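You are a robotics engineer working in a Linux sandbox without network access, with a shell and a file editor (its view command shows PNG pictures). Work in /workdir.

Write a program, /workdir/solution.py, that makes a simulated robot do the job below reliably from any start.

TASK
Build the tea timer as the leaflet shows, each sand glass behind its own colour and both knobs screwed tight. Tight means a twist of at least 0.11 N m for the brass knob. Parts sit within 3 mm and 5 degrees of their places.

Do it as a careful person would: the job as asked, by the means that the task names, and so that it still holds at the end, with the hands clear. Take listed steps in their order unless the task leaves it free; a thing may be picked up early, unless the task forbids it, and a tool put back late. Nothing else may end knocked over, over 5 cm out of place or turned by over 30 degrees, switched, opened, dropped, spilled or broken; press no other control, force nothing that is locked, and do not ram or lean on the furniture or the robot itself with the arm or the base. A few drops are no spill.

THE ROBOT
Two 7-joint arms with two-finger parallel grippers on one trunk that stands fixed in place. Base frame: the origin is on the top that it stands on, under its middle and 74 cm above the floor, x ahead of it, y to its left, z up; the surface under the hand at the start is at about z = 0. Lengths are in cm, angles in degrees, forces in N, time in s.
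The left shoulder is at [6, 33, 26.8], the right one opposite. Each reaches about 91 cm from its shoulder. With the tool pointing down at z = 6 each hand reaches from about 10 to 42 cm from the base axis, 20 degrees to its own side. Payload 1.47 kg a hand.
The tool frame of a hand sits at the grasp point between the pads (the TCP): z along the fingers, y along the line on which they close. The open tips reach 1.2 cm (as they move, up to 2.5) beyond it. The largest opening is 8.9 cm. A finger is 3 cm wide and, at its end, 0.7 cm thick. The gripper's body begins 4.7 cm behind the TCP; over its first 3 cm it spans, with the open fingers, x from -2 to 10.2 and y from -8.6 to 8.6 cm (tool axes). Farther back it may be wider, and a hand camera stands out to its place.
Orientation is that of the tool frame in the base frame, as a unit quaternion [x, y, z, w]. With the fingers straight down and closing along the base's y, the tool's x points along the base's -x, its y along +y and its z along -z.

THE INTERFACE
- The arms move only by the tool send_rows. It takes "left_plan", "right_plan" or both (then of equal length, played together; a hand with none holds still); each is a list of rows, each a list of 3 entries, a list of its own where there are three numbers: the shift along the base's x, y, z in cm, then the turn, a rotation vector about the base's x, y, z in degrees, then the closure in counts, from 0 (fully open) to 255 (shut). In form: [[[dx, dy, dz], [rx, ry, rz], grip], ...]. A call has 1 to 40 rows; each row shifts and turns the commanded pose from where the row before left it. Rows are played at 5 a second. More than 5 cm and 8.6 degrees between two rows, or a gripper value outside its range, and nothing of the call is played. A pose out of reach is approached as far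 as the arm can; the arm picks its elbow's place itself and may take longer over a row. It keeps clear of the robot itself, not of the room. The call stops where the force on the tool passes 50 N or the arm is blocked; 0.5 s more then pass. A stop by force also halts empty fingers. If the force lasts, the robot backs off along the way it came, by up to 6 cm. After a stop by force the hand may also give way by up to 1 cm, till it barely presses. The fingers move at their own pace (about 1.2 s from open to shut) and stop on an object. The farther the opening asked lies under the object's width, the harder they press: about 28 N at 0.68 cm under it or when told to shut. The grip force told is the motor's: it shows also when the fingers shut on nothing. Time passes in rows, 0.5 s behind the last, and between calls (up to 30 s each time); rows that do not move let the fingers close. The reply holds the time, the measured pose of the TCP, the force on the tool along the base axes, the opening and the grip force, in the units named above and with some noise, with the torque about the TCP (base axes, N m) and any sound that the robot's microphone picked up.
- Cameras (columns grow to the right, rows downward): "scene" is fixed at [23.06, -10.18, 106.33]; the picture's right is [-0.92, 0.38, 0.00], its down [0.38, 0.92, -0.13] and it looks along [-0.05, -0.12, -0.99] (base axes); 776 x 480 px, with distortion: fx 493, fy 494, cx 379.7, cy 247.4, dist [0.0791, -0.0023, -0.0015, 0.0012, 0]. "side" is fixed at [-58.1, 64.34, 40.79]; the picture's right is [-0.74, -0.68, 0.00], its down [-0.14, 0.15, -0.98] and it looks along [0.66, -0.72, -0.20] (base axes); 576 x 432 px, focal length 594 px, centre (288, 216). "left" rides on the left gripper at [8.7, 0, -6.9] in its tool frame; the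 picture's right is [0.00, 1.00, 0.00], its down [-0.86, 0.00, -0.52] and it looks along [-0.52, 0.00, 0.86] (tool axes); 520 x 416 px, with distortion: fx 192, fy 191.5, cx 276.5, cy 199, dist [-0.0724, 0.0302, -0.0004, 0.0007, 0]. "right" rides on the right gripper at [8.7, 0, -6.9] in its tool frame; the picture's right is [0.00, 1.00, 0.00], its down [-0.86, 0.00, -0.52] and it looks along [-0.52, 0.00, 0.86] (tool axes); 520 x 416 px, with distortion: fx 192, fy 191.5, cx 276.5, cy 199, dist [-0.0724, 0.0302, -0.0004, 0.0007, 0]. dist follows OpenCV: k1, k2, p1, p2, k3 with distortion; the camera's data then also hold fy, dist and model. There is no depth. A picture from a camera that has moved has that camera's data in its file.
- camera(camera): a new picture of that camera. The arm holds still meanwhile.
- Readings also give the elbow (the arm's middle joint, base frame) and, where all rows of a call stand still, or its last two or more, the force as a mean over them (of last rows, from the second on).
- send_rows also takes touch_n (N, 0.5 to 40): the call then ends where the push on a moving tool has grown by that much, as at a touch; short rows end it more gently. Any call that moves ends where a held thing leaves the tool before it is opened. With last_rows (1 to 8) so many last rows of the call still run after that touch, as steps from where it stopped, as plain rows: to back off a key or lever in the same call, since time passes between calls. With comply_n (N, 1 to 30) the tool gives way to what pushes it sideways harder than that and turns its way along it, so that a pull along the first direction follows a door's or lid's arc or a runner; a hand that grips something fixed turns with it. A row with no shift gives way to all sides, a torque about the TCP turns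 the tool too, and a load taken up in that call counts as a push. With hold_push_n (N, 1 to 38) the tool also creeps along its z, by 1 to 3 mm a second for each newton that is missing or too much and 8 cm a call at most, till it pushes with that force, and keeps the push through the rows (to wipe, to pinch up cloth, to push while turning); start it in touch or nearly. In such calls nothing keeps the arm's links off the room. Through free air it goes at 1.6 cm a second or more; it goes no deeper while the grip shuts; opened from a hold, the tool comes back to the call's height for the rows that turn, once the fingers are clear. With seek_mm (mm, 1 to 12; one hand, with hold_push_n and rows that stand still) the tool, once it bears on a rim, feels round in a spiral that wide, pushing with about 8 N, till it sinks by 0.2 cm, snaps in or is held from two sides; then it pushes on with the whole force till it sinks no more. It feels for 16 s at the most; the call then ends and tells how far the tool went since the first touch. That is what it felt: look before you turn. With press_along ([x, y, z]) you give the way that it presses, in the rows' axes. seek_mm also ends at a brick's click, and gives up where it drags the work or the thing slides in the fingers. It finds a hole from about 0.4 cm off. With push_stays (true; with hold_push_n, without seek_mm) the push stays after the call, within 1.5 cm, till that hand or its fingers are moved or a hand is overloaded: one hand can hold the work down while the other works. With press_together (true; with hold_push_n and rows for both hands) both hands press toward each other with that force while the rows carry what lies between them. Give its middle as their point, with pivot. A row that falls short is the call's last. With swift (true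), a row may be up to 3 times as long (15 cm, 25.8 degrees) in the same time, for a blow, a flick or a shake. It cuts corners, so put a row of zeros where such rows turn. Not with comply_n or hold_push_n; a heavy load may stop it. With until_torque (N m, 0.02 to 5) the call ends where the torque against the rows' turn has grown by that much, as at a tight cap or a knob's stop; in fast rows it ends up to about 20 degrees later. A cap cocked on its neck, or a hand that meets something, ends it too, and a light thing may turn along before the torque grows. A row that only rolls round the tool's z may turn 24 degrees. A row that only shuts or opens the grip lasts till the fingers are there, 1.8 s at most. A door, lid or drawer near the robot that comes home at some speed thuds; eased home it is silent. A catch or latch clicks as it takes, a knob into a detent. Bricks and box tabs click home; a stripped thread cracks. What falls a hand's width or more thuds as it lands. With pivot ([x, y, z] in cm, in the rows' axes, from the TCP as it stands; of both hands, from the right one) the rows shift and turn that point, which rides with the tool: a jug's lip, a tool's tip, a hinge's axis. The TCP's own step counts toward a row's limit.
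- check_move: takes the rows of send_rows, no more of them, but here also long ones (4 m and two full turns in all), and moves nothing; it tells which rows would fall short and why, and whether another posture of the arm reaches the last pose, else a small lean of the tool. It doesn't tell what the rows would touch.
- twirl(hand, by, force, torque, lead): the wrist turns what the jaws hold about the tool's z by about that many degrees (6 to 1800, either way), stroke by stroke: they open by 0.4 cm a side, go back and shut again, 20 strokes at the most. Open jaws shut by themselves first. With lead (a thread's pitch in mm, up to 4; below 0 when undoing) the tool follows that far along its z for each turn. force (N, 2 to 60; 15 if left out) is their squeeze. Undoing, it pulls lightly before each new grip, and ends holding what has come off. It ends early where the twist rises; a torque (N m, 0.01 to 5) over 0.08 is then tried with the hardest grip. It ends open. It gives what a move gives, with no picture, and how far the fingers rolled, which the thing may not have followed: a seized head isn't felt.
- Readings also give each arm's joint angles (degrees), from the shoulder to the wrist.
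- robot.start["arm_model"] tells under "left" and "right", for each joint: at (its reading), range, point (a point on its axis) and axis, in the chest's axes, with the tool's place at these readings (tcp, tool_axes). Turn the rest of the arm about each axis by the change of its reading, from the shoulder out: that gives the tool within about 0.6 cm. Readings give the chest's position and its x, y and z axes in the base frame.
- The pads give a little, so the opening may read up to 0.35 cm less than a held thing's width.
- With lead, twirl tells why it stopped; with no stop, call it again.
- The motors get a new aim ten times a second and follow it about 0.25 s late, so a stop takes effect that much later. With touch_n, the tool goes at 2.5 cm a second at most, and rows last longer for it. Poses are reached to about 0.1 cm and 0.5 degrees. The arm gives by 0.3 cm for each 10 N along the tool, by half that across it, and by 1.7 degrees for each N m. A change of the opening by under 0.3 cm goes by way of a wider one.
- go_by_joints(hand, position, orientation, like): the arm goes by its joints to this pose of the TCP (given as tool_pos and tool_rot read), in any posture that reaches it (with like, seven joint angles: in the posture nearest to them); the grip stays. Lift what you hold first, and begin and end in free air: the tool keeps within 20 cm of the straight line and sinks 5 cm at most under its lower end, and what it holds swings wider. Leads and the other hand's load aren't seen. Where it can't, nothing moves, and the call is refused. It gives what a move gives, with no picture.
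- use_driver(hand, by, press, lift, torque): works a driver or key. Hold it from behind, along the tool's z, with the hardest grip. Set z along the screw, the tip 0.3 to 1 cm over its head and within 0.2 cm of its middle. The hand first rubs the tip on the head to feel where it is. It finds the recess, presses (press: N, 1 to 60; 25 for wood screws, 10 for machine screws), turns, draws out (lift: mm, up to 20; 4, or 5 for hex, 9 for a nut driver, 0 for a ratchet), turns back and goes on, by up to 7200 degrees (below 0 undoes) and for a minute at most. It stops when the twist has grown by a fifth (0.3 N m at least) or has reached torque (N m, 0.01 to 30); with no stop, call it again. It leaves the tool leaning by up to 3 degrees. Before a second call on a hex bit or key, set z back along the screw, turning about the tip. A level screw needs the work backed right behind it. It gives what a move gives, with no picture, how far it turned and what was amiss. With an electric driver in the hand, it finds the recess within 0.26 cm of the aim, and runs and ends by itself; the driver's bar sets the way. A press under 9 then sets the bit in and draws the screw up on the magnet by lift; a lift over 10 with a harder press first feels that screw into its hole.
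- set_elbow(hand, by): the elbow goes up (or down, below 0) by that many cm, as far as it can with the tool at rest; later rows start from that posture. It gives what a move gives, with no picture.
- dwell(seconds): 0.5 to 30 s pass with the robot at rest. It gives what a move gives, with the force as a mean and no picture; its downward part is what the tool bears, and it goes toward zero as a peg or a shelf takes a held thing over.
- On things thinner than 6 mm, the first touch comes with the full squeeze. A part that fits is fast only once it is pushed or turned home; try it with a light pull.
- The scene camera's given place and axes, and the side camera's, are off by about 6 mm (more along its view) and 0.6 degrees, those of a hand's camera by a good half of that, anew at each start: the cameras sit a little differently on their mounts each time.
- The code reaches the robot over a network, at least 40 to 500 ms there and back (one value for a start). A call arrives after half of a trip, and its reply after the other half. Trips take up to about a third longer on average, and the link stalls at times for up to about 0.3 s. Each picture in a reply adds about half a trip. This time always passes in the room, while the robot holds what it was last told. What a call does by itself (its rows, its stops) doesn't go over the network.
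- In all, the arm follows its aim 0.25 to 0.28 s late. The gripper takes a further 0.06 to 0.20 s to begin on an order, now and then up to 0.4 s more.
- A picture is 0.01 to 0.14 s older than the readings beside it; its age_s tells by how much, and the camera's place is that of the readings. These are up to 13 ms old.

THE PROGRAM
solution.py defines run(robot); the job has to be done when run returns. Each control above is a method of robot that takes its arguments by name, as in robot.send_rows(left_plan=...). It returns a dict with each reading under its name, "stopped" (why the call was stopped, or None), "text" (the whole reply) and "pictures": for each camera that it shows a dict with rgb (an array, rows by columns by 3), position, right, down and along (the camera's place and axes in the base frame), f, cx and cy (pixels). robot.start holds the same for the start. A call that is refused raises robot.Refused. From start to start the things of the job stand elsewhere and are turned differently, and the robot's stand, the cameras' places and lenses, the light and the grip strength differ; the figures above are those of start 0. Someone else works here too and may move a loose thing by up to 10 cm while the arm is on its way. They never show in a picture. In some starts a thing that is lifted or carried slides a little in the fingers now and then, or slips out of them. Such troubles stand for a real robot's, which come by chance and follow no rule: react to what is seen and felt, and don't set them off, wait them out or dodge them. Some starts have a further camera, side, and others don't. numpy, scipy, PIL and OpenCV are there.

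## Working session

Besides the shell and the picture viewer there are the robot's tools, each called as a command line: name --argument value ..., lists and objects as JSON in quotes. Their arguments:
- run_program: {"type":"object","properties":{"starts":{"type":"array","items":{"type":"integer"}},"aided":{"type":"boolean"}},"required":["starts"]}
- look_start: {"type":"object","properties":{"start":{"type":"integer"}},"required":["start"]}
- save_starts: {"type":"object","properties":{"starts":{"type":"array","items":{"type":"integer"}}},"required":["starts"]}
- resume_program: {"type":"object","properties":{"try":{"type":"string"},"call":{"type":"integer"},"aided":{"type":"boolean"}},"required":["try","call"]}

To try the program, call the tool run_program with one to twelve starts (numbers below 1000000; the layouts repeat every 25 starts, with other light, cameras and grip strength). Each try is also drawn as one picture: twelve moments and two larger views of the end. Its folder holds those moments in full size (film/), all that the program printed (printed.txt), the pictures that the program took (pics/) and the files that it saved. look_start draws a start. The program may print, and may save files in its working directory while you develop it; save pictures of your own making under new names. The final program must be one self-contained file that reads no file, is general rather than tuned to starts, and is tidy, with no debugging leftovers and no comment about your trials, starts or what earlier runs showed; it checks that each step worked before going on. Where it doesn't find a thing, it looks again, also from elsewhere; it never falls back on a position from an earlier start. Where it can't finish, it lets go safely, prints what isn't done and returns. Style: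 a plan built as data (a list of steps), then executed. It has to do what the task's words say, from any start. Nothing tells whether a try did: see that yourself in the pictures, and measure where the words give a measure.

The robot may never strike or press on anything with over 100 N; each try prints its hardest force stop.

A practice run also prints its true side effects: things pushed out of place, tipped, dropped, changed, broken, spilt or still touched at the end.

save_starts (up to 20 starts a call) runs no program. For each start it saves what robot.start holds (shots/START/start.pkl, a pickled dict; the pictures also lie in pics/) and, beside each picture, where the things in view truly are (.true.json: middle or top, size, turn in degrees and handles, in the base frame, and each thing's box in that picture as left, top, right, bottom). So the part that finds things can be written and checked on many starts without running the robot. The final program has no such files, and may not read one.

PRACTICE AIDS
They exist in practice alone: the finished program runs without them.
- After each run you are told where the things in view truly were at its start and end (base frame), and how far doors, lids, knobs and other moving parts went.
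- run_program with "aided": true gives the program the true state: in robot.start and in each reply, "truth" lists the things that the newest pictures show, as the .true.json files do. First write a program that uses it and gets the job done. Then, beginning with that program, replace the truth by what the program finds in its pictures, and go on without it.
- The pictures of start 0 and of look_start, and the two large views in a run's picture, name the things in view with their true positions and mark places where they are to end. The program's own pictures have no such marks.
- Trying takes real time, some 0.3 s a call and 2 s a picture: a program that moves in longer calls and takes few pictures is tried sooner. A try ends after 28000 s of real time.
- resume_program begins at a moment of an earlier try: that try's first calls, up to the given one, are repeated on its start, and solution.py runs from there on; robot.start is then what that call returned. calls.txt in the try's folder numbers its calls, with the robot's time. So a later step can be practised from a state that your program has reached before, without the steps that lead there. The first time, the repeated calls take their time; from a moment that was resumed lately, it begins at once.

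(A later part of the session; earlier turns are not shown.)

run_program --starts '[103,104,109,110,114,127]' --aided true

```text
start 103: the program ran to its end; ended at 1066 s after 545 calls; force stops 0; side effects: none; picture: runs/025_start103/film.png
truly, at the start (base frame, cm): timer base middle [18.1, -12.8, 6.3], turned 91.0 degrees; green sand glass middle [28.3, 8.5, 6.0], turned 177.0 degrees; red sand glass middle [36.5, 13.6, 6.0], turned 177.0 degrees; yellow sand glass middle [28.7, 19.5, 6.0], turned 177.0 degrees; top bar middle [23.6, -38.7, 2.5], turned -91.0 degrees; spindle middle [35.6, -32.9, 5.2], turned 179.0 degrees; spindle middle [35.5, -44.9, 5.2], turned 179.0 degrees; brass knob middle [36.8, -16.4, 1.0], turned 136.0 degrees; brass knob middle [30.0, -42.3, 1.9], turned 179.0 degrees; tea timer leaflet middle [52.7, -22.1, 13.3], turned -97.0 degrees; spindle board middle [29.6, -38.8, 1.5], turned -91.0 degrees; sand glass board middle [32.0, 13.8, 0.9], turned -93.0 degrees
truly, at the end (base frame, cm): timer base middle [18.0, -12.9, 6.3], turned 90.0 degrees; green sand glass middle [17.4, -16.9, 6.5], turned -138.0 degrees; red sand glass middle [17.4, -12.9, 6.5], turned -137.0 degrees; yellow sand glass middle [17.4, -8.9, 6.5], turned -134.0 degrees; top bar middle [17.4, -12.8, 11.2], turned 90.0 degrees; spindle middle [17.5, -20.8, 6.5], turned -122.0 degrees; spindle middle [17.3, -4.9, 6.5], turned -89.0 degrees; brass knob middle [17.5, -20.8, 12.6], turned -146.0 degrees; brass knob middle [17.4, -5.0, 12.6], turned -96.0 degrees; sand glass board middle [32.0, 13.8, 0.9], turned -93.0 degrees; tea timer leaflet middle [52.7, -22.1, 13.3], turned -97.0 degrees

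start 104: the program ran to its end; ended at 1167 s after 569 calls; force stops 0; side effects: none; picture: runs/025_start104/film.png
truly, at the start (base frame, cm): timer base middle [23.0, -23.9, 6.3], turned 179.0 degrees; green sand glass middle [17.8, -9.6, 6.0], turned -158.0 degrees; red sand glass middle [23.1, -1.5, 6.0], turned -158.0 degrees; yellow sand glass middle [13.6, 0.5, 6.0], turned -158.0 degrees; top bar middle [18.8, -41.9, 2.5], turned -89.0 degrees; spindle middle [30.7, -35.7, 5.2], turned -179.0 degrees; spindle middle [30.8, -47.7, 5.2], turned -179.0 degrees; brass knob middle [25.2, -38.3, 1.9], turned -179.0 degrees; brass knob middle [29.9, -62.0, 1.0], turned -170.0 degrees; tea timer leaflet middle [49.7, -32.5, 13.3], turned -84.0 degrees; sand glass board middle [18.9, -3.2, 0.9], turned -68.0 degrees
truly, at the end (base frame, cm): timer base middle [22.9, -24.2, 6.3], turned 179.0 degrees; green sand glass middle [26.8, -24.9, 6.5], turned -174.0 degrees; red sand glass middle [22.8, -24.8, 6.5], turned 156.0 degrees; yellow sand glass middle [18.9, -24.7, 6.5], turned 141.0 degrees; top bar middle [22.9, -24.8, 11.2], turned -1.0 degrees; spindle middle [30.8, -25.0, 6.5], turned 180.0 degrees; spindle middle [15.0, -24.6, 6.5], turned 71.0 degrees; brass knob middle [30.8, -25.0, 12.6], turned -88.0 degrees; brass knob middle [15.0, -24.6, 12.6], turned -170.0 degrees; sand glass board middle [18.9, -3.2, 0.9], turned -68.0 degrees; tea timer leaflet middle [49.7, -32.5, 13.3], turned -84.0 degrees; spindle board middle [24.8, -41.8, 1.5], turned -89.0 degrees

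start 109: the program ran to its end; ended at 988 s after 630 calls; force stops 0; side effects: none; picture: runs/025_start109/film.png
truly, at the start (base frame, cm): timer base middle [27.9, -21.5, 6.3], turned 157.0 degrees; green sand glass middle [23.9, 0.0, 6.0], turned -179.0 degrees; red sand glass middle [31.8, 5.6, 6.0], turned -179.0 degrees; yellow sand glass middle [23.8, 11.0, 6.0], turned -179.0 degrees; top bar middle [21.3, -42.9, 2.5], turned -89.0 degrees; spindle middle [33.2, -36.7, 5.2], turned -179.0 degrees; spindle middle [33.3, -48.7, 5.2], turned -179.0 degrees; brass knob middle [27.8, -36.3, 1.9], turned -94.0 degrees; brass knob middle [29.3, -45.9, 1.9], turned -78.0 degrees; spindle board middle [27.3, -42.8, 1.5], turned -89.0 degrees; tea timer leaflet middle [53.4, -24.8, 13.3], turned -95.0 degrees; sand glass board middle [27.4, 5.6, 0.9], turned -89.0 degrees
truly, at the end (base frame, cm): timer base middle [28.0, -21.7, 6.3], turned 155.0 degrees; green sand glass middle [31.3, -23.9, 6.5], turned 137.0 degrees; red sand glass middle [27.7, -22.2, 6.5], turned 171.0 degrees; yellow sand glass middle [24.0, -20.5, 6.5], turned 111.0 degrees; top bar middle [27.7, -22.2, 11.2], turned -25.0 degrees; spindle middle [34.8, -25.6, 6.5], turned -102.0 degrees; spindle middle [20.5, -18.8, 6.5], turned 144.0 degrees; brass knob middle [34.8, -25.6, 12.6], turned -82.0 degrees; brass knob middle [20.5, -18.8, 12.6], turned 15.0 degrees; sand glass board middle [27.4, 5.6, 0.9], turned -89.0 degrees; tea timer leaflet middle [53.4, -24.8, 13.3], turned -95.0 degrees; spindle board middle [27.2, -42.8, 1.5], turned -89.0 degrees

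start 110: the program ran to its end; ended at 585 s after 359 calls; force stops 0; side effects: none; picture: runs/025_start110/film.png
truly, at the start (base frame, cm): timer base middle [18.5, -18.0, 6.3], turned -140.0 degrees; green sand glass middle [23.4, -0.4, 6.0], turned -160.0 degrees; red sand glass middle [29.1, 7.5, 6.0], turned -160.0 degrees; yellow sand glass middle [19.7, 9.9, 6.0], turned -160.0 degrees; top bar middle [18.6, -39.6, 2.5], turned -90.0 degrees; spindle middle [30.6, -33.7, 5.2], turned 180.0 degrees; spindle middle [30.5, -45.7, 5.2], turned 180.0 degrees; brass knob middle [25.1, -36.2, 1.9], turned 180.0 degrees; brass knob middle [28.7, -53.4, 1.0], turned 94.0 degrees; tea timer leaflet middle [51.8, -25.7, 13.3], turned -98.0 degrees; sand glass board middle [24.8, 5.9, 0.9], turned -70.0 degrees
truly, at the end (base frame, cm): timer base middle [18.5, -18.0, 6.3], turned -140.0 degrees; green sand glass middle [21.9, -16.0, 6.5], turned -131.0 degrees; red sand glass middle [18.9, -18.5, 6.5], turned -134.0 degrees; yellow sand glass middle [15.8, -21.1, 6.5], turned -120.0 degrees; top bar middle [18.6, -39.6, 2.5], turned -90.0 degrees; spindle middle [25.0, -13.5, 6.5], turned -111.0 degrees; spindle middle [12.8, -23.6, 6.5], turned 100.0 degrees; brass knob middle [25.1, -36.2, 1.9], turned 180.0 degrees; brass knob middle [28.7, -53.4, 1.0], turned 94.0 degrees; sand glass board middle [24.8, 5.9, 0.9], turned -70.0 degrees

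start 114: the program ran to its end; ended at 980 s after 492 calls; force stops 0; side effects: none; picture: runs/025_start114/film.png
truly, at the start (base frame, cm): timer base middle [17.6, -19.6, 6.3], turned 169.0 degrees; green sand glass middle [24.1, 1.1, 6.0], turned -162.0 degrees; red sand glass middle [30.1, 8.7, 6.0], turned -162.0 degrees; yellow sand glass middle [20.8, 11.5, 6.0], turned -162.0 degrees; top bar middle [21.0, -44.5, 2.5], turned -95.0 degrees; spindle middle [33.5, -39.6, 5.2], turned 175.0 degrees; spindle middle [32.5, -51.5, 5.2], turned 175.0 degrees; brass knob middle [29.2, -34.8, 1.9], turned -162.0 degrees; brass knob middle [28.6, -45.2, 1.9], turned 44.0 degrees; tea timer leaflet middle [52.3, -14.6, 13.3], turned -100.0 degrees; sand glass board middle [25.8, 7.4, 0.9], turned -72.0 degrees
truly, at the end (base frame, cm): timer base middle [17.5, -19.5, 6.3], turned 171.0 degrees; green sand glass middle [21.3, -20.7, 6.5], turned -172.0 degrees; red sand glass middle [17.4, -20.0, 6.5], turned 158.0 degrees; yellow sand glass middle [13.4, -19.4, 6.5], turned -157.0 degrees; top bar middle [17.4, -20.1, 11.2], turned -10.0 degrees; spindle middle [25.1, -21.3, 6.5], turned -46.0 degrees; spindle middle [9.6, -18.7, 6.5], turned -15.0 degrees; brass knob middle [9.6, -18.8, 12.6], turned -73.0 degrees; brass knob middle [25.2, -21.4, 12.6], turned -116.0 degrees; sand glass board middle [25.8, 7.4, 0.9], turned -72.0 degrees; spindle board middle [27.0, -45.0, 1.5], turned -95.0 degrees

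start 127: the program ran to its end; ended at 85 s after 63 calls; force stops 0; side effects: none; picture: runs/025_start127/film.png
truly, at the start (base frame, cm): timer base middle [20.3, 21.7, 6.3], turned 82.0 degrees; green sand glass middle [11.4, 44.2, 6.0], turned 176.0 degrees; red sand glass middle [19.8, 49.1, 6.0], turned 176.0 degrees; yellow sand glass middle [12.2, 55.1, 6.0], turned 176.0 degrees; top bar middle [10.0, -1.5, 2.5], turned -90.0 degrees; spindle middle [22.0, 4.5, 5.2], turned 180.0 degrees; spindle middle [22.0, -7.5, 5.2], turned 180.0 degrees; brass knob middle [16.5, 2.0, 1.9], turned 180.0 degrees; brass knob middle [14.3, -15.1, 1.0], turned -159.0 degrees; tea timer leaflet middle [38.9, 27.9, 13.3], turned -90.0 degrees; spindle board middle [16.0, -1.5, 1.5], turned -90.0 degrees; sand glass board middle [15.3, 49.4, 0.9], turned -94.0 degrees
truly, at the end (base frame, cm): timer base middle [20.3, 21.7, 6.3], turned 82.0 degrees; green sand glass middle [11.4, 44.2, 6.0], turned 176.0 degrees; red sand glass middle [19.8, 49.1, 6.0], turned 176.0 degrees; yellow sand glass middle [12.2, 55.1, 6.0], turned 176.0 degrees; top bar middle [10.0, -1.5, 2.5], turned -90.0 degrees; spindle middle [22.0, 4.5, 5.2], turned 180.0 degrees; spindle middle [22.0, -7.5, 5.2], turned 180.0 degrees; brass knob middle [16.5, 2.0, 1.9], turned 180.0 degrees; brass knob middle [14.3, -15.1, 1.0], turned -159.0 degrees; tea timer leaflet middle [38.9, 27.9, 13.3], turned -90.0 degrees; spindle board middle [16.0, -1.5, 1.5], turned -90.0 degrees; sand glass board middle [15.3, 49.4, 0.9], turned -94.0 degrees
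```

```bash
cd /workdir; for d in runs/025_*; do echo $d; grep -E "TROUBLE|EXC|Error|find|caught|range|tight|snug|turning|REFUSED|send_rows|go_by" $d/log.txt | sed 's/T-est.*//' | cut -c1-130 | head -24; done
```

```text
runs/025_start103
40 60s find large board False
271 454s TROUBLE the second spindle doesn't go all the way down
363 592s first knob caught [-2.47  1.91] 
363 592s first knob range 104 104 
371 608s first knob turning 4.23 right 0.00 
383 628s first knob range 120 88 
430 794s first knob tight 10 True 27.9 
470 860s second knob caught [-3.74  1.95] 
470 860s second knob range 104 104 
478 876s second knob turning 1.54 right 0.00 
489 890s second knob range 128 80 
536 1055s second knob tight 10 True 27.7 
runs/025_start104
90 162s REFUSED go_by_joints it found no way there; nothing moved
125 220s REFUSED go_by_joints it found no way there; nothing moved
209 366s TROUBLE the second spindle doesn't go all the way down
307 529s first knob caught [0.51 0.11] 
316 545s first knob caught [-1.41 -0.17] 
323 557s first knob caught [ 0.2  -0.05] 
339 588s TROUBLE the first knob doesn't go in
357 614s first knob caught [-0.01 -0.14] 
366 630s first knob caught [-2.54  5.11] 
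366 630s first knob range 72 88 
374 646s first knob turning 2.68 right 0.00 
386 665s first knob range 104 104 
433 841s first knob tight 10 False 25.9 
470 906s second knob caught [-3.81  3.15] 
470 906s second knob range 80 72 
478 918s second knob turning 7.52 right 15.00 
489 937s second knob range 72 72 
560 1155s second knob tight 16 True 26.0 
runs/025_start109
204 269s TROUBLE the first spindle doesn't go all the way down
243 321s TROUBLE the first spindle doesn't go in
290 380s TROUBLE the second spindle doesn't go all the way down
304 394s TROUBLE the second spindle doesn't go all the way down
356 458s TROUBLE the top bar doesn't go all the way down
395 508s send_rows ['stopped in row 1 (right hand): the held thing left the tool; the commanded pose is now the measured one']
395 508s TROUBLE the right arm's move ended early: stopped in row 1 (right hand): the held thing left the tool; the commanded pose
410 522s find first knob True [0.86 0.92] [ 27.57 -36.24   0.9 ] 0.00 
439 561s first knob caught [ 0.36 -0.05] 
448 574s first knob caught [-3.29  3.74] 
448 574s first knob range 104 104 
456 589s first knob turning 1.44 right 0.00 
467 601s first knob range 104 104 
514 751s first knob tight 10 True 27.8 
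555 802s second knob caught [-3.91  2.54] 
555 802s second knob range 104 104 
563 816s second knob turning 2.20 right 0.00 
574 827s second knob range 104 104 
621 980s second knob tight 10 True 27.8 
runs/025_start110
60 111s find base True [0.77 0.95] [ 18.46 -18.18   0.  ] 0.00 
149 260s TROUBLE the red glass doesn't go in
248 415s TROUBLE the first spindle doesn't go all the way down
304 511s TROUBLE the second spindle isn't where it should be
318 529s find second spindle False
334 548s find second spindle False
343 562s find second spindle False
359 584s find second spindle False
359 584s EXC e second spindle isn't where it should be
    self.cell.find_again(astray)
  File "solution.py", line 1118, in find_again
runs/025_start114
57 105s REFUSED go_by_joints it found no way there; nothing moved
125 208s REFUSED go_by_joints it found no way there; nothing moved
164 271s REFUSED go_by_joints it found no way there; nothing moved
200 332s REFUSED go_by_joints it found no way there; nothing moved
201 332s REFUSED go_by_joints it found no way there; nothing moved
250 412s TROUBLE the top bar doesn't go all the way down
291 475s REFUSED go_by_joints it found no way there; nothing moved
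308 503s first knob caught [-5.43  3.79] 
308 503s first knob range 104 104 
316 519s first knob turning 2.71 right 0.00 
326 536s first knob range 104 104 
373 699s first knob tight 10 True 27.3 
414 764s second knob caught [-3.05  3.21] 
414 764s second knob range 128 72 
422 780s second knob turning 4.30 right 0.00 
434 800s second knob range 96 88 
485 972s second knob tight 11 True 27.4 
runs/025_start127
22 28s find leaflet False
43 54s find leaflet False
63 85s find leaflet False
63 85s EXC Traceback (most recent call last):
```

```bash
cd /workdir && wc -l src/*.py dev/*.py && cat src/10_geometry.py src/20_kinematics.py src/30_motion.py
```

```text
   143 src/10_geometry.py
   125 src/20_kinematics.py
   269 src/30_motion.py
   159 src/40_shapes.py
   243 src/50_vision.py
   204 src/60_cell.py
   303 src/70_skills.py
    34 src/80_plan.py
  1326 dev/all.py
     5 dev/data.py
     4 dev/ed.py
     4 dev/env.py
    19 dev/exp10.py
     8 dev/exp11.py
    12 dev/exp12.py
    38 dev/exp4.py
    26 dev/exp5.py
    89 dev/exp6.py
    29 dev/exp7.py
    43 dev/exp8.py
   121 dev/exp9.py
    43 dev/fit0.py
    21 dev/fit1.py
    34 dev/kin.py
    39 dev/lib0.py
     9 dev/reach0.py
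    11 dev/rv.py
    10 dev/sheet.py
    30 dev/sph.py
    17 dev/t1.py
    52 dev/trace.py
     7 dev/v1.py
    13 dev/v10.py
    29 dev/v2.py
    10 dev/v3.py
    25 dev/v4.py
    12 dev/v5.py
    38 dev/v6.py
     7 dev/v7.py
    13 dev/v8.py
    21 dev/v9.py
    29 dev/vd.py
    38 dev/vis0.py
    10 dev/zero.py
  3722 total
"""Builds the tea timer: three sand glasses, two spindles, the top bar and two brass knobs.

Lengths are in cm, angles in degrees, forces in N; places are in the robot's base frame.
"""
import math
from collections import namedtuple
from contextlib import suppress

import cv2
import numpy as np
from scipy.optimize import least_squares
from scipy.spatial.transform import Rotation

# ---------------------------------------------------------------------------- geometry

X, Y, Z = np.eye(3)


class Trouble(Exception):
    """A step didn't go as it should."""


class Missing(Trouble):
    """A thing isn't where it was thought to be."""

    def __init__(self, name):
        super().__init__(f"the {name} isn't where it should be")
        self.name = name


def rot_z(angle):
    a = np.radians(np.asarray(angle, float))
    m = np.zeros(a.shape + (3, 3))
    m[..., 0, 0] = m[..., 1, 1] = np.cos(a)
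    m[..., 1, 0], m[..., 0, 1], m[..., 2, 2] = np.sin(a), -np.sin(a), 1
    return m


def rot_y(angle):
    a = np.radians(np.asarray(angle, float))
    m = np.zeros(a.shape + (3, 3))
    m[..., 0, 0] = m[..., 2, 2] = np.cos(a)
    m[..., 0, 2], m[..., 2, 0], m[..., 1, 1] = np.sin(a), -np.sin(a), 1
    return m


def rot_vec(vector):
    return cv2.Rodrigues(np.radians(np.asarray(vector, float)))[0]


def turn_of(matrix):
    return Rotation.from_matrix(matrix).as_rotvec(degrees=True)


def wrap(angle):
    return (np.asarray(angle) + 180) % 360 - 180


def norm(vectors):
    return np.linalg.norm(vectors, axis=-1)


def unit(vectors):
    return vectors / np.maximum(norm(vectors), 1e-9)[..., None]


def heading(vector):
    return math.degrees(math.atan2(vector[1], vector[0]))


def pointing_down(yaw):
    """The tool's axes with the fingers down and the camera's side toward this heading."""
    return rot_z(yaw) @ np.diag([1.0, -1.0, -1.0])


class Pose:
    """A place p and axes r; a @ b chains two poses and a(points) maps points."""

    def __init__(self, p=(0, 0, 0), r=None):
        self.p = np.array(p, float)
        self.r = np.eye(3) if r is None else np.array(r, float)

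    def __matmul__(self, other):
        return Pose(self(other.p), self.r @ other.r)

    def __call__(self, points):
        return np.asarray(points, float) @ self.r.T + self.p

    def inv(self):
        return Pose(-self.p @ self.r, self.r.T)

    def shifted(self, by):
        return Pose(self.p + by, self.r)

    def at_height(self, z):
        return Pose([self.p[0], self.p[1], z], self.r)

    @property
    def yaw(self):
        return heading(self.r[:, 0])

    @property
    def tilt(self):
        return math.degrees(math.acos(np.clip(self.r[2, 2], -1, 1)))


def flat_pose(x, y, yaw=0.0, z=0.0):
    return Pose([x, y, z], rot_z(yaw))


def nudged(pose, change, frame):
    """A pose shifted along and turned about a frame's axes, by six numbers."""
    return frame @ Pose(change[:3], rot_vec(change[3:])) @ frame.inv() @ pose


Box = namedtuple("Box", "pose half rounding")


def box(pose, middle, half, rounding=0.0):
    return Box(pose @ Pose(middle), np.array(half, float), rounding)


def gap_to_boxes(centres, radii, boxes):
    """The least gap between spheres (on the last axis but one) and some boxes."""
    least = np.full(centres.shape[:-2], 99.0)
    for b in boxes:
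        out = np.abs((centres - b.pose.p) @ b.pose.r) - b.half
        gap = norm(np.maximum(out, 0)) + np.minimum(out.max(-1), 0) - b.rounding - radii
        least = np.minimum(least, gap.min(-1))
    return least


def gap_between(centres, radii, others, other_radii):
    """The least gap between two sets of spheres."""
    gap = norm(centres[..., :, None, :] - others[..., None, :, :]) - radii[:, None] - other_radii
    return gap.min((-1, -2))


def beads(start, end, radius, count):
    """A row of spheres, each as x, y, z, radius."""
    return [[*point, radius] for point in np.linspace(start, end, count)]


# ---------------------------------------------------------------------------- the arms' build

SHOULDER = {"left": np.array([6, 33, 26.8]), "right": np.array([6, -33, 26.8])}
JOINT_SIGN = {"left": np.array([-1, 1, -1, 1, -1, 1, -1.0]), "right": np.ones(7)}
JOINT_MIN = np.array([-175, -116, -175, -3, -175, -95, -175.0])
JOINT_MAX = np.array([175, 118, 175, 181, 175, 178, 175.0])
UPPER_ARM = np.array([5.25, 0, 29.3])
FOREARM = np.array([-7.75, 0, 34.25])
WRIST_TO_TCP = np.array([-7.6, 0, 24.68])
FULL_GAP = 8.89
STILL = (0 * X, 0 * X)

COLUMN = np.array(beads([0, 0, -26], [0, 0, -18], 5.8, 4) + beads([0, 0, -15], [0, 0, 0], 4.9, 6))
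# Spheres round the moving links: (0 shoulder, 1 elbow or 2 wrist; the joint they follow; spheres).
LINKS = [
    (0, 1, np.array(beads([0, 7.5, 0], [0, 7.5, 9], 5, 3) + beads([0, 3.5, 14], [0, 0, 19], 5, 2))),
    (1, 2, np.array(beads([-3, 0, -5], [0, 0, 0], 4.8, 2))),
    (1, 3, np.array(beads([0, -6.5, 0], [-6, -6, 7], 4.8, 3) + beads([-7.75, -1, 11], [-7.75, 0, 21], 4.5, 3))),
    (2, 4, np.array(beads([0, 2, -9], [0, 5.5, 0], 4, 3))),
    (2, 5, np.array([[0, 0, 0, 4.2]] + beads([-7.6, 0, 0], [-7.6, 0, 9.5], 4.1, 4))),
]
LINK_RADII = np.concatenate([spheres[:, 3] for _, _, spheres in LINKS])
SHOULDER_SPHERES, FOREARM_SPHERES, WRIST_SPHERES = slice(0, 5), slice(10, 14), slice(13, None)


def chain(hand, joints):
    """For any array of joint readings: shoulder, elbow, wrist and TCP, and the axes after each joint."""
    q = np.asarray(joints, float) * JOINT_SIGN[hand]
    axes = [rot_z(q[..., 0])]
    for i in range(1, 7):
        axes.append(axes[-1] @ (rot_y(q[..., i]) if i % 2 else rot_z(q[..., i] + 180 * (i == 6))))
    elbow = SHOULDER[hand] + axes[2] @ UPPER_ARM
    wrist = elbow + axes[3] @ FOREARM
    return [SHOULDER[hand] + 0 * elbow, elbow, wrist, wrist + axes[5] @ WRIST_TO_TCP], axes


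def tool_pose(hand, joints):
    points, axes = chain(hand, joints)
    return Pose(points[3], axes[6])


def postures(hand, pose):
    """The joint readings that reach a pose with the elbow forward, for every few degrees of the last joint."""
    q7 = np.arange(-168, 169, 6.0)
    r6 = pose.r @ rot_z(-180 - q7)
    seen = np.einsum("nji,nj->ni", r6, SHOULDER[hand] - pose.p + r6 @ WRIST_TO_TCP)
    a, b = norm(UPPER_ARM), norm(FOREARM)
    bend = (norm(seen) ** 2 - a * a - b * b) / (2 * a * b)
    q4 = np.degrees(np.arccos(np.clip(bend, -1, 1)) + math.acos(UPPER_ARM @ FOREARM / (a * b)))
    back = -(FOREARM + rot_y(-q4) @ UPPER_ARM)
    sine = -seen[:, 1] / np.where(np.abs(back[:, 0]) < 1e-6, 1e-6, back[:, 0])
    real = (np.abs(bend) < 1) & (np.abs(sine) <= 1)
    roll = np.degrees(np.arcsin(np.clip(sine, -1, 1)))
    found = []
    for q5 in (roll, wrap(180 - roll)):
        q6 = wrap(np.degrees(np.arctan2(back[:, 0] * np.cos(np.radians(q5)), back[:, 2])
                             - np.arctan2(seen[:, 0], seen[:, 2])))
        r3 = r6 @ rot_y(-q6) @ rot_z(-q5) @ rot_y(-q4)
        q1 = np.degrees(np.arctan2(r3[:, 1, 2], r3[:, 0, 2]))
        q2 = np.degrees(np.arccos(np.clip(r3[:, 2, 2], -1, 1)))
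        q3 = np.degrees(np.arctan2(r3[:, 2, 1], -r3[:, 2, 0]))
        found.append(np.stack([q1, q2, q3, q4, q5, q6, q7], 1)[real])
        found.append(np.stack([wrap(q1 + 180), -q2, wrap(q3 + 180), q4, q5, q6, q7], 1)[real])
    joints = np.vstack(found) * JOINT_SIGN[hand]
    return joints[(joint_room(joints) > 0) & (np.abs(joints[:, 2]) < 90)]


def joint_room(joints):
    return np.minimum(joints - JOINT_MIN, JOINT_MAX - joints).min(-1)


def travel_cost(joints, others):
    """A price for the way between postures; turning the wrist over costs extra."""
    change = np.abs(joints - others)
    return change.max(-1) / 300 + np.round(change[..., 4] / 180)


def follow(hand, joints, places, turns):
    """Where postures end up when their tools move on to nearby poses with the least joint motion."""
    for _ in range(3):
        points, axes = chain(hand, joints)
        columns = []
        for i, at in enumerate((0, 0, 0, 1, 2, 2, 3)):
            axis = axes[i][:, :, 1 if i % 2 else 2] * JOINT_SIGN[hand][i]
            columns.append(np.hstack([np.cross(axis, points[3] - points[at]), 20 * axis]))
        jacobian = np.stack(columns, -1)
        miss = np.hstack([places - points[3], 20 * np.radians(turn_of(turns @ axes[6].swapaxes(1, 2)))])
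        square = jacobian @ jacobian.swapaxes(1, 2) + 0.05 * np.eye(6)
        joints = joints + np.degrees(jacobian.swapaxes(1, 2) @ np.linalg.solve(square, miss[..., None]))[..., 0]
    return joints, norm(places - chain(hand, joints)[0][3])


def finger_reach(gap):
    """How far the finger tips stand out beyond the TCP at this opening."""
    return float(np.interp(gap, [0, 2, 4, 5.5, 7, 8.9], [2.4, 2.5, 2.4, 2.2, 1.85, 1.2]))


def hand_spheres(gap):
    """Spheres round the gripper and its camera, in the tool's frame."""
    half, tip = gap / 2, finger_reach(gap)
    side = beads([-1.15, half + 0.33, tip - 0.35], [1.15, half + 0.33, tip - 0.35], 0.36, 5)
    for up in (1.4, 2.3, 3.2, 4.1):
        side += beads([-0.9, half + 0.63, tip - up], [0.9, half + 0.63, tip - up], 0.65, 3)
    side += beads([0, half + 1.2, tip - 4.9], [0, 4.4 + 0.75 * half, -3.4 - 0.75 * half], 1.0, 4)
    side += [[0, 2.7, -7, 2.5], [0, 0.9, -7, 2.5], [0, 1.7, -10, 3.1], [0, 0.6, -13, 3.6]]
    side += beads([-4.4, 0.6, -8.5], [-4.4, 0.6, -10.5], 1.5, 2)
    side = np.array(side)
    camera = beads([4, 0, -11.8], [7.3, 0, -9.7], 1.0, 3) + [[9.3, 0, -8.2, 2.0]]
    return np.vstack([side, side * [1, -1, 1, 1], camera])


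def coarse(spheres):
    """Fewer spheres for checks that keep a margin: the large ones and some of the small."""
    return spheres[(spheres[:, 3] > 0.7) | (np.arange(len(spheres)) % 4 == 0)]


def arm_spheres(hand, joints, at_tool):
    """The centres of the links' spheres and of the spheres given in the tool's frame."""
    points, axes = chain(hand, joints)
    mirror = [1, JOINT_SIGN[hand][0], 1]
    links = [points[at][..., None, :] + (spheres[:, :3] * mirror) @ axes[i].swapaxes(-1, -2)
             for at, i, spheres in LINKS]
    return np.concatenate(links, -2), points[3][..., None, :] + at_tool[:, :3] @ axes[6].swapaxes(-1, -2)


# ---------------------------------------------------------------------------- moving an arm

SELF_GAP, ARM_GAP, LINK_GAP, TRAVEL_GAP = 2.3, 3.5, 2.0, 2.5
CARRY_HEIGHT, STAGE_HEIGHT, FLIP_HEIGHT = 26.0, 30.0, 38.0
NO_LOAD = np.zeros((0, 4))
MAST = [
    box(Pose(), [0, 0, 0], [0, 0, 3.5], 4.9),
    box(Pose(), [-2.5, 0, 10], [9.2, 2.4, 0.9], 0.5),
    box(Pose([0, 0, 10], rot_y(-10)), [0, 0, 30], [0, 0, 30], 2.3),
    box(Pose(), [-11, 0, 76], [2, 4, 3], 5.0),
]

# A way to act at a spot: the tool's pose there, what that choice costs, and a note for the chooser.
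Option = namedtuple("Option", "pose cost note", defaults=(0.0, None))
# How an arm gets to an option: by its joints to a roomy stage, and from there by straight moves.
Stance = namedtuple("Stance", "cost option stage joints")


class Arm:
    """One arm: its readings, the pose it was last told, and moves that keep clear of the room."""

    def __init__(self, cell, hand):
        self.cell, self.hand = cell, hand
        self.aim = self.pose
        self.closure = 0
        self.load = NO_LOAD
        self.random = np.random.default_rng(0)

    def reading(self, name):
        return np.array(self.cell.readings[f"{self.hand}_{name}"], float)

    @property
    def pose(self):
        return Pose(self.reading("tool_pos"), Rotation.from_quat(self.reading("tool_rot")).as_matrix())

    @property
    def joints(self):
        return self.reading("joint angles")

    @property
    def gap(self):
        return float(self.reading("finger_gap"))

    @property
    def other(self):
        return self.cell.arms["left" if self.hand == "right" else "right"]

    def spheres(self, joints):
        """Centres and radii of spheres round the whole arm in a posture."""
        hand = coarse(hand_spheres(FULL_GAP))
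        links, at_tool = arm_spheres(self.hand, joints, hand)
        return (np.vstack([COLUMN[:, :3] + SHOULDER[self.hand], links, at_tool]),
                np.concatenate([COLUMN[:, 3], LINK_RADII, hand[:, 3]]))

    def rest_joints(self):
        """The posture in which this arm waits while the other one works."""
        room = self.cell.walls()[1 if self.hand == "left" else 2] - 12 - abs(SHOULDER[self.hand][1])
        outward = min(math.degrees(math.asin(np.clip(room / 32, 0, 1))), 45)
        return np.array([-outward, -33, 0, 124, 0, 89, -outward])

    # ---- straight moves

    def send(self, rows, **options):
        plan = [[list(map(float, shift)), list(map(float, turn)), self.closure] for shift, turn in rows]
        return self.cell.call("send_rows", **{f"{self.hand}_plan": plan}, **options)

    def rows(self, goals, step, turn_step, start=None):
        rows, at = [], start or self.aim
        for goal in goals:
            shift, turn = goal.p - at.p, turn_of(goal.r @ at.r.T)
            count = math.ceil(max(norm(shift) / step, norm(turn) / turn_step) - 1e-3)
            rows += [(shift / count, turn / count) for _ in range(count)]
            at = goal
        return rows

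    def move(self, *goals, step=3.0, turn_step=8.0, **options):
        """Moves the tool straight through the goals; tells whether a touch or twist ended the move."""
        rows = self.rows(goals, step, turn_step)
        line = [self.aim, *goals][-2:]
        for first in range(0, len(rows), 40):
            reply = self.send(rows[first:first + 40], **options)
            if reply["stopped"] or "out of reach" in reply["text"]:
                self.aim = self.pose
                if "asked" not in (reply["stopped"] or ""):
                    raise Trouble(f"the {self.hand} arm's move ended early: {reply['stopped'] or 'out of reach'}")
                along = unit(line[1].p - line[0].p)
                on_line = line[0].p + along * (along @ (self.aim.p - line[0].p))
                if norm(turn_of(line[0].r @ line[1].r.T)) < 0.1:
                    self.aim = Pose(on_line, line[1].r)
                return True
        self.aim = goals[-1]
        return False

    def can_move(self, *goals):
        plan = [[shift.tolist(), turn.tolist(), self.closure] for shift, turn in self.rows(goals, 100, 90)]
        return not plan or "fall short" not in self.cell.call("check_move", **{f"{self.hand}_plan": plan})["text"]

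    def set_gap(self, gap):
        closure = int(np.clip(round(255 * (1 - gap / FULL_GAP)), 0, 255))
        if closure != self.closure or (closure < 255 and abs(self.gap - gap) > 0.3):
            self.closure = closure
            self.send([STILL])

    def force(self):
        """The mean force on the resting tool."""
        self.send([STILL] * 4)
        return self.reading("mean force")

    # ---- clearance

    def gaps(self, joints, hand, boxes, other):
        """The room that postures leave: to the robot itself, links to things, hand to things, other arm, walls."""
        links, at_tool = arm_spheres(self.hand, joints, hand)
        whole, radii = np.concatenate([links, at_tool], -2), np.concatenate([LINK_RADII, hand[:, 3]])
        far, far_radii = whole[..., WRIST_SPHERES, :], radii[WRIST_SPHERES]
        own = [gap_between(far, far_radii, COLUMN[:, :3] + at, COLUMN[:, 3]) for at in SHOULDER.values()]
        own.append(gap_between(far, far_radii, links[..., SHOULDER_SPHERES, :], LINK_RADII[SHOULDER_SPHERES]))
        own.append(gap_between(at_tool, hand[:, 3], links[..., FOREARM_SPHERES, :], LINK_RADII[FOREARM_SPHERES]))
        walls = self.cell.walls() - whole @ np.array([X, Y, -Y]).T - radii[:, None]
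        return np.stack([np.min(own, 0) - SELF_GAP,
                         gap_to_boxes(links, LINK_RADII, boxes + MAST) - LINK_GAP,
                         gap_to_boxes(at_tool, hand[:, 3], boxes + MAST),
                         gap_between(whole, radii, *other) - ARM_GAP,
                         walls.min((-1, -2)) + 2], -1)

    def clear_for(self, goals, skip=()):
        """Through how many of the goals the tool can move straight while the arm keeps clear of the room."""
        hand, boxes = np.vstack([coarse(hand_spheres(self.gap)), self.load]), self.cell.boxes(skip)
        other, joints = self.other.spheres(self.other.joints), self.joints[None]
        allowed = np.minimum(self.gaps(joints, hand, boxes, other) - 0.1, [0, 0, 1, 0, 0])
        for count, (at, goal) in enumerate(zip([self.aim, *goals], goals)):
            for shift, turn in self.rows([goal], 2, 8, at):
                at = Pose(at.p + shift, rot_vec(turn) @ at.r)
                joints, miss = follow(self.hand, joints, at.p, at.r)
                if (self.gaps(joints, hand, boxes, other) < allowed).any() or joint_room(joints) < 3 or miss > 0.1:
                    return count
        return len(goals)

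    def is_clear(self, goal):
        return self.clear_for([goal]) == 1 and self.can_move(goal)

    # ---- choosing a posture

    def stage(self, pose):
        """The nearest pose above this one with room to turn in, away from the shoulders and the mast."""
        p = pose.at_height(max(pose.p[2], STAGE_HEIGHT)).p
        for post, least in ((0 * X, 21), (SHOULDER[self.other.hand], 27), (SHOULDER[self.hand], 25)):
            out = (p - post) * [1, 1, 0]
            p = p + unit(out) * max(least - norm(out), 0)
        return Pose(p, pose.r)

    def stances(self, options, gap, boxes, load=NO_LOAD, roll=0, then=None):
        """The ways in which this arm can get to the options, cheapest first; then is the posture to follow."""
        hand, other = hand_spheres(gap), self.other.spheres(self.other.rest_joints())
        found = []
        for option in options:
            pose, stage = option.pose, self.stage(option.pose)
            above = pose.at_height(max(pose.p[2], CARRY_HEIGHT)).p
            track = np.vstack([np.linspace(pose.p, above, 21), np.linspace(above, stage.p, 6)[1:]])
            hand_gap = gap_to_boxes(hand[:, :3] @ pose.r.T + track[:, None], hand[:, 3], boxes + MAST).min()
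            joints = postures(self.hand, pose) if hand_gap > 0.05 else []
            if not len(joints):
                continue
            cost = self.posture_cost(joints, roll) + travel_cost(joints, self.joints)
            if then is not None:
                cost += 6 * np.round(np.abs(joints[:, 4] - then[4]) / 180)
            order = np.argsort(cost)
            family = np.round(joints[order, 4] / 180)
            order = np.concatenate([order[family == f][:8:2] for f in (-1, 0, 1)])
            joints, cost = joints[order], cost[order]
            worst = np.zeros(len(joints))
            for place in track[::5]:
                joints, miss = follow(self.hand, joints, place, pose.r)
                gaps = self.gaps(joints, np.vstack([coarse(hand), load]), boxes, other)[:, [0, 1, 3, 4]]
                spare = np.min([gaps.min(1), (joint_room(joints) - 3) / 3, (joints[:, 3] - 40) / 5], 0)
                worst = np.maximum(worst, np.where((spare < 0) | (miss > 0.1), np.inf, np.maximum(2.5 - spare, 0)))
            cost = cost + 1.5 * worst + option.cost + 6 * max(0.0, 0.8 - hand_gap)
            best = int(np.argmin(cost))
            if np.isfinite(cost[best]):
                found.append(Stance(float(cost[best]), option, stage, joints[best]))
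        return sorted(found, key=lambda stance: stance.cost)

    def posture_cost(self, joints, roll):
        points, axes = chain(self.hand, joints)
        return (4 * axes[3][:, 2, 1] ** 2 + (joints[:, 2] / 90) ** 2 + 0.7 * (np.abs(joints[:, 4]) > 90)
                + np.maximum(42 - points[1][:, 2], 0) / 5 + np.maximum(np.abs(joints[:, 6]) + roll - 155, 0) / 8)

    # ---- going by the joints

    def route(self, goal):
        """Postures that lead to the goal by straight joint moves with room to spare, or None."""
        start, boxes, other = self.joints, self.cell.boxes(), self.other.spheres(self.other.joints)
        hand = np.vstack([coarse(hand_spheres(self.gap)), self.load])
        allowed = np.minimum(self.gaps(np.array([start, goal]), hand, boxes, other).min(0) - 0.3,
                             [1, 1, TRAVEL_GAP, 1, 2])

        def clear(a, b):
            steps = np.linspace(a, b, int(np.abs(b - a).max() / 5) + 3)
            return bool((self.gaps(steps, hand, boxes, other) >= allowed).all())

        if clear(start, goal):
            return [goal]
        ends = []
        for joints in (start, goal):
            pose, raised = tool_pose(self.hand, joints), joints[None]
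            outward = (pose.p - SHOULDER[self.hand]) * [1, 1, 0]
            shift = max(FLIP_HEIGHT - pose.p[2], 0) * Z + unit(outward) * np.clip(norm(outward), 26, 45) - outward
            for part in np.linspace(0.2, 1, 5):
                raised, _ = follow(self.hand, raised, pose.p + part * shift, pose.r)
            ends.append(raised[0] if joint_room(raised[0]) > 2 and clear(joints, raised[0]) else joints)
        for attempt in range(200):
            via = ends[0] + self.random.uniform(0, 1, 7) * (ends[1] - ends[0])
            via = np.clip(via + self.random.normal(0, attempt / 5, 7), JOINT_MIN + 5, JOINT_MAX - 5)
            path = [start, *ends, goal] if attempt == 0 else [start, ends[0], via, ends[1], goal]
            if all(clear(a, b) for a, b in zip(path[1:-2], path[2:-1])):
                for i in range(len(path) - 2, 0, -1):
                    if clear(path[i - 1], path[i + 1]):
                        del path[i]
                return path[1:]
        return None

    def swing(self, goal, pose=None):
        """A straight joint move, cut into legs along which the tool keeps near the straight line."""
        steps = np.linspace(self.joints, goal, 15)
        track = chain(self.hand, steps)[0][3]
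        if (norm(track - np.linspace(track[0], track[-1], 15)).max() < 14
                and track[:, 2].min() > min(track[0, 2], track[-1, 2]) - 3):
            end = pose or tool_pose(self.hand, goal)
            try:
                reply = self.cell.call("go_by_joints", hand=self.hand, position=end.p.tolist(), like=goal.tolist(),
                                       orientation=Rotation.from_matrix(end.r).as_quat().tolist())
            except self.cell.robot.Refused:
                if np.abs(goal - self.joints).max() < 25:
                    return False
            else:
                self.aim = end if norm(end.p - self.pose.p) < 0.2 else self.pose
                if reply["stopped"]:
                    raise Trouble(f"the {self.hand} arm was stopped on its way: {reply['stopped']}")
                return np.abs(goal - self.joints).max() < 30
        return self.swing(steps[7]) and self.swing(goal, pose)

    def withdraw(self):
        """Goes straight up, and on to where there is room to turn."""
        above = self.aim.at_height(max(self.aim.p[2], CARRY_HEIGHT))
        self.move(above)
        if norm(self.stage(above).p - above.p) > 0.5 and self.is_clear(self.stage(above)):
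            self.move(self.stage(above))

    def travel(self, joints, pose=None):
        """Goes through free air to a posture; tells whether it got there."""
        if np.abs(joints - self.joints).max() < 3 and pose is None:
            return True
        self.withdraw()
        path = self.route(joints)
        return path is not None and all(self.swing(via) for via in path[:-1]) and self.swing(joints, pose)

    def take_up(self, stances):
        """Sends the other arm to rest and goes above the first of the stances that can be had, if any."""
        self.cell.worker = self
        self.other.travel(self.other.rest_joints())
        for stance in stances[:6]:
            pose = stance.option.pose
            above = pose.at_height(max(pose.p[2], CARRY_HEIGHT))
            if self.travel(stance.joints, stance.stage) and self.can_move(above, pose):
                self.move(above)
                return stance.option
        return None
```

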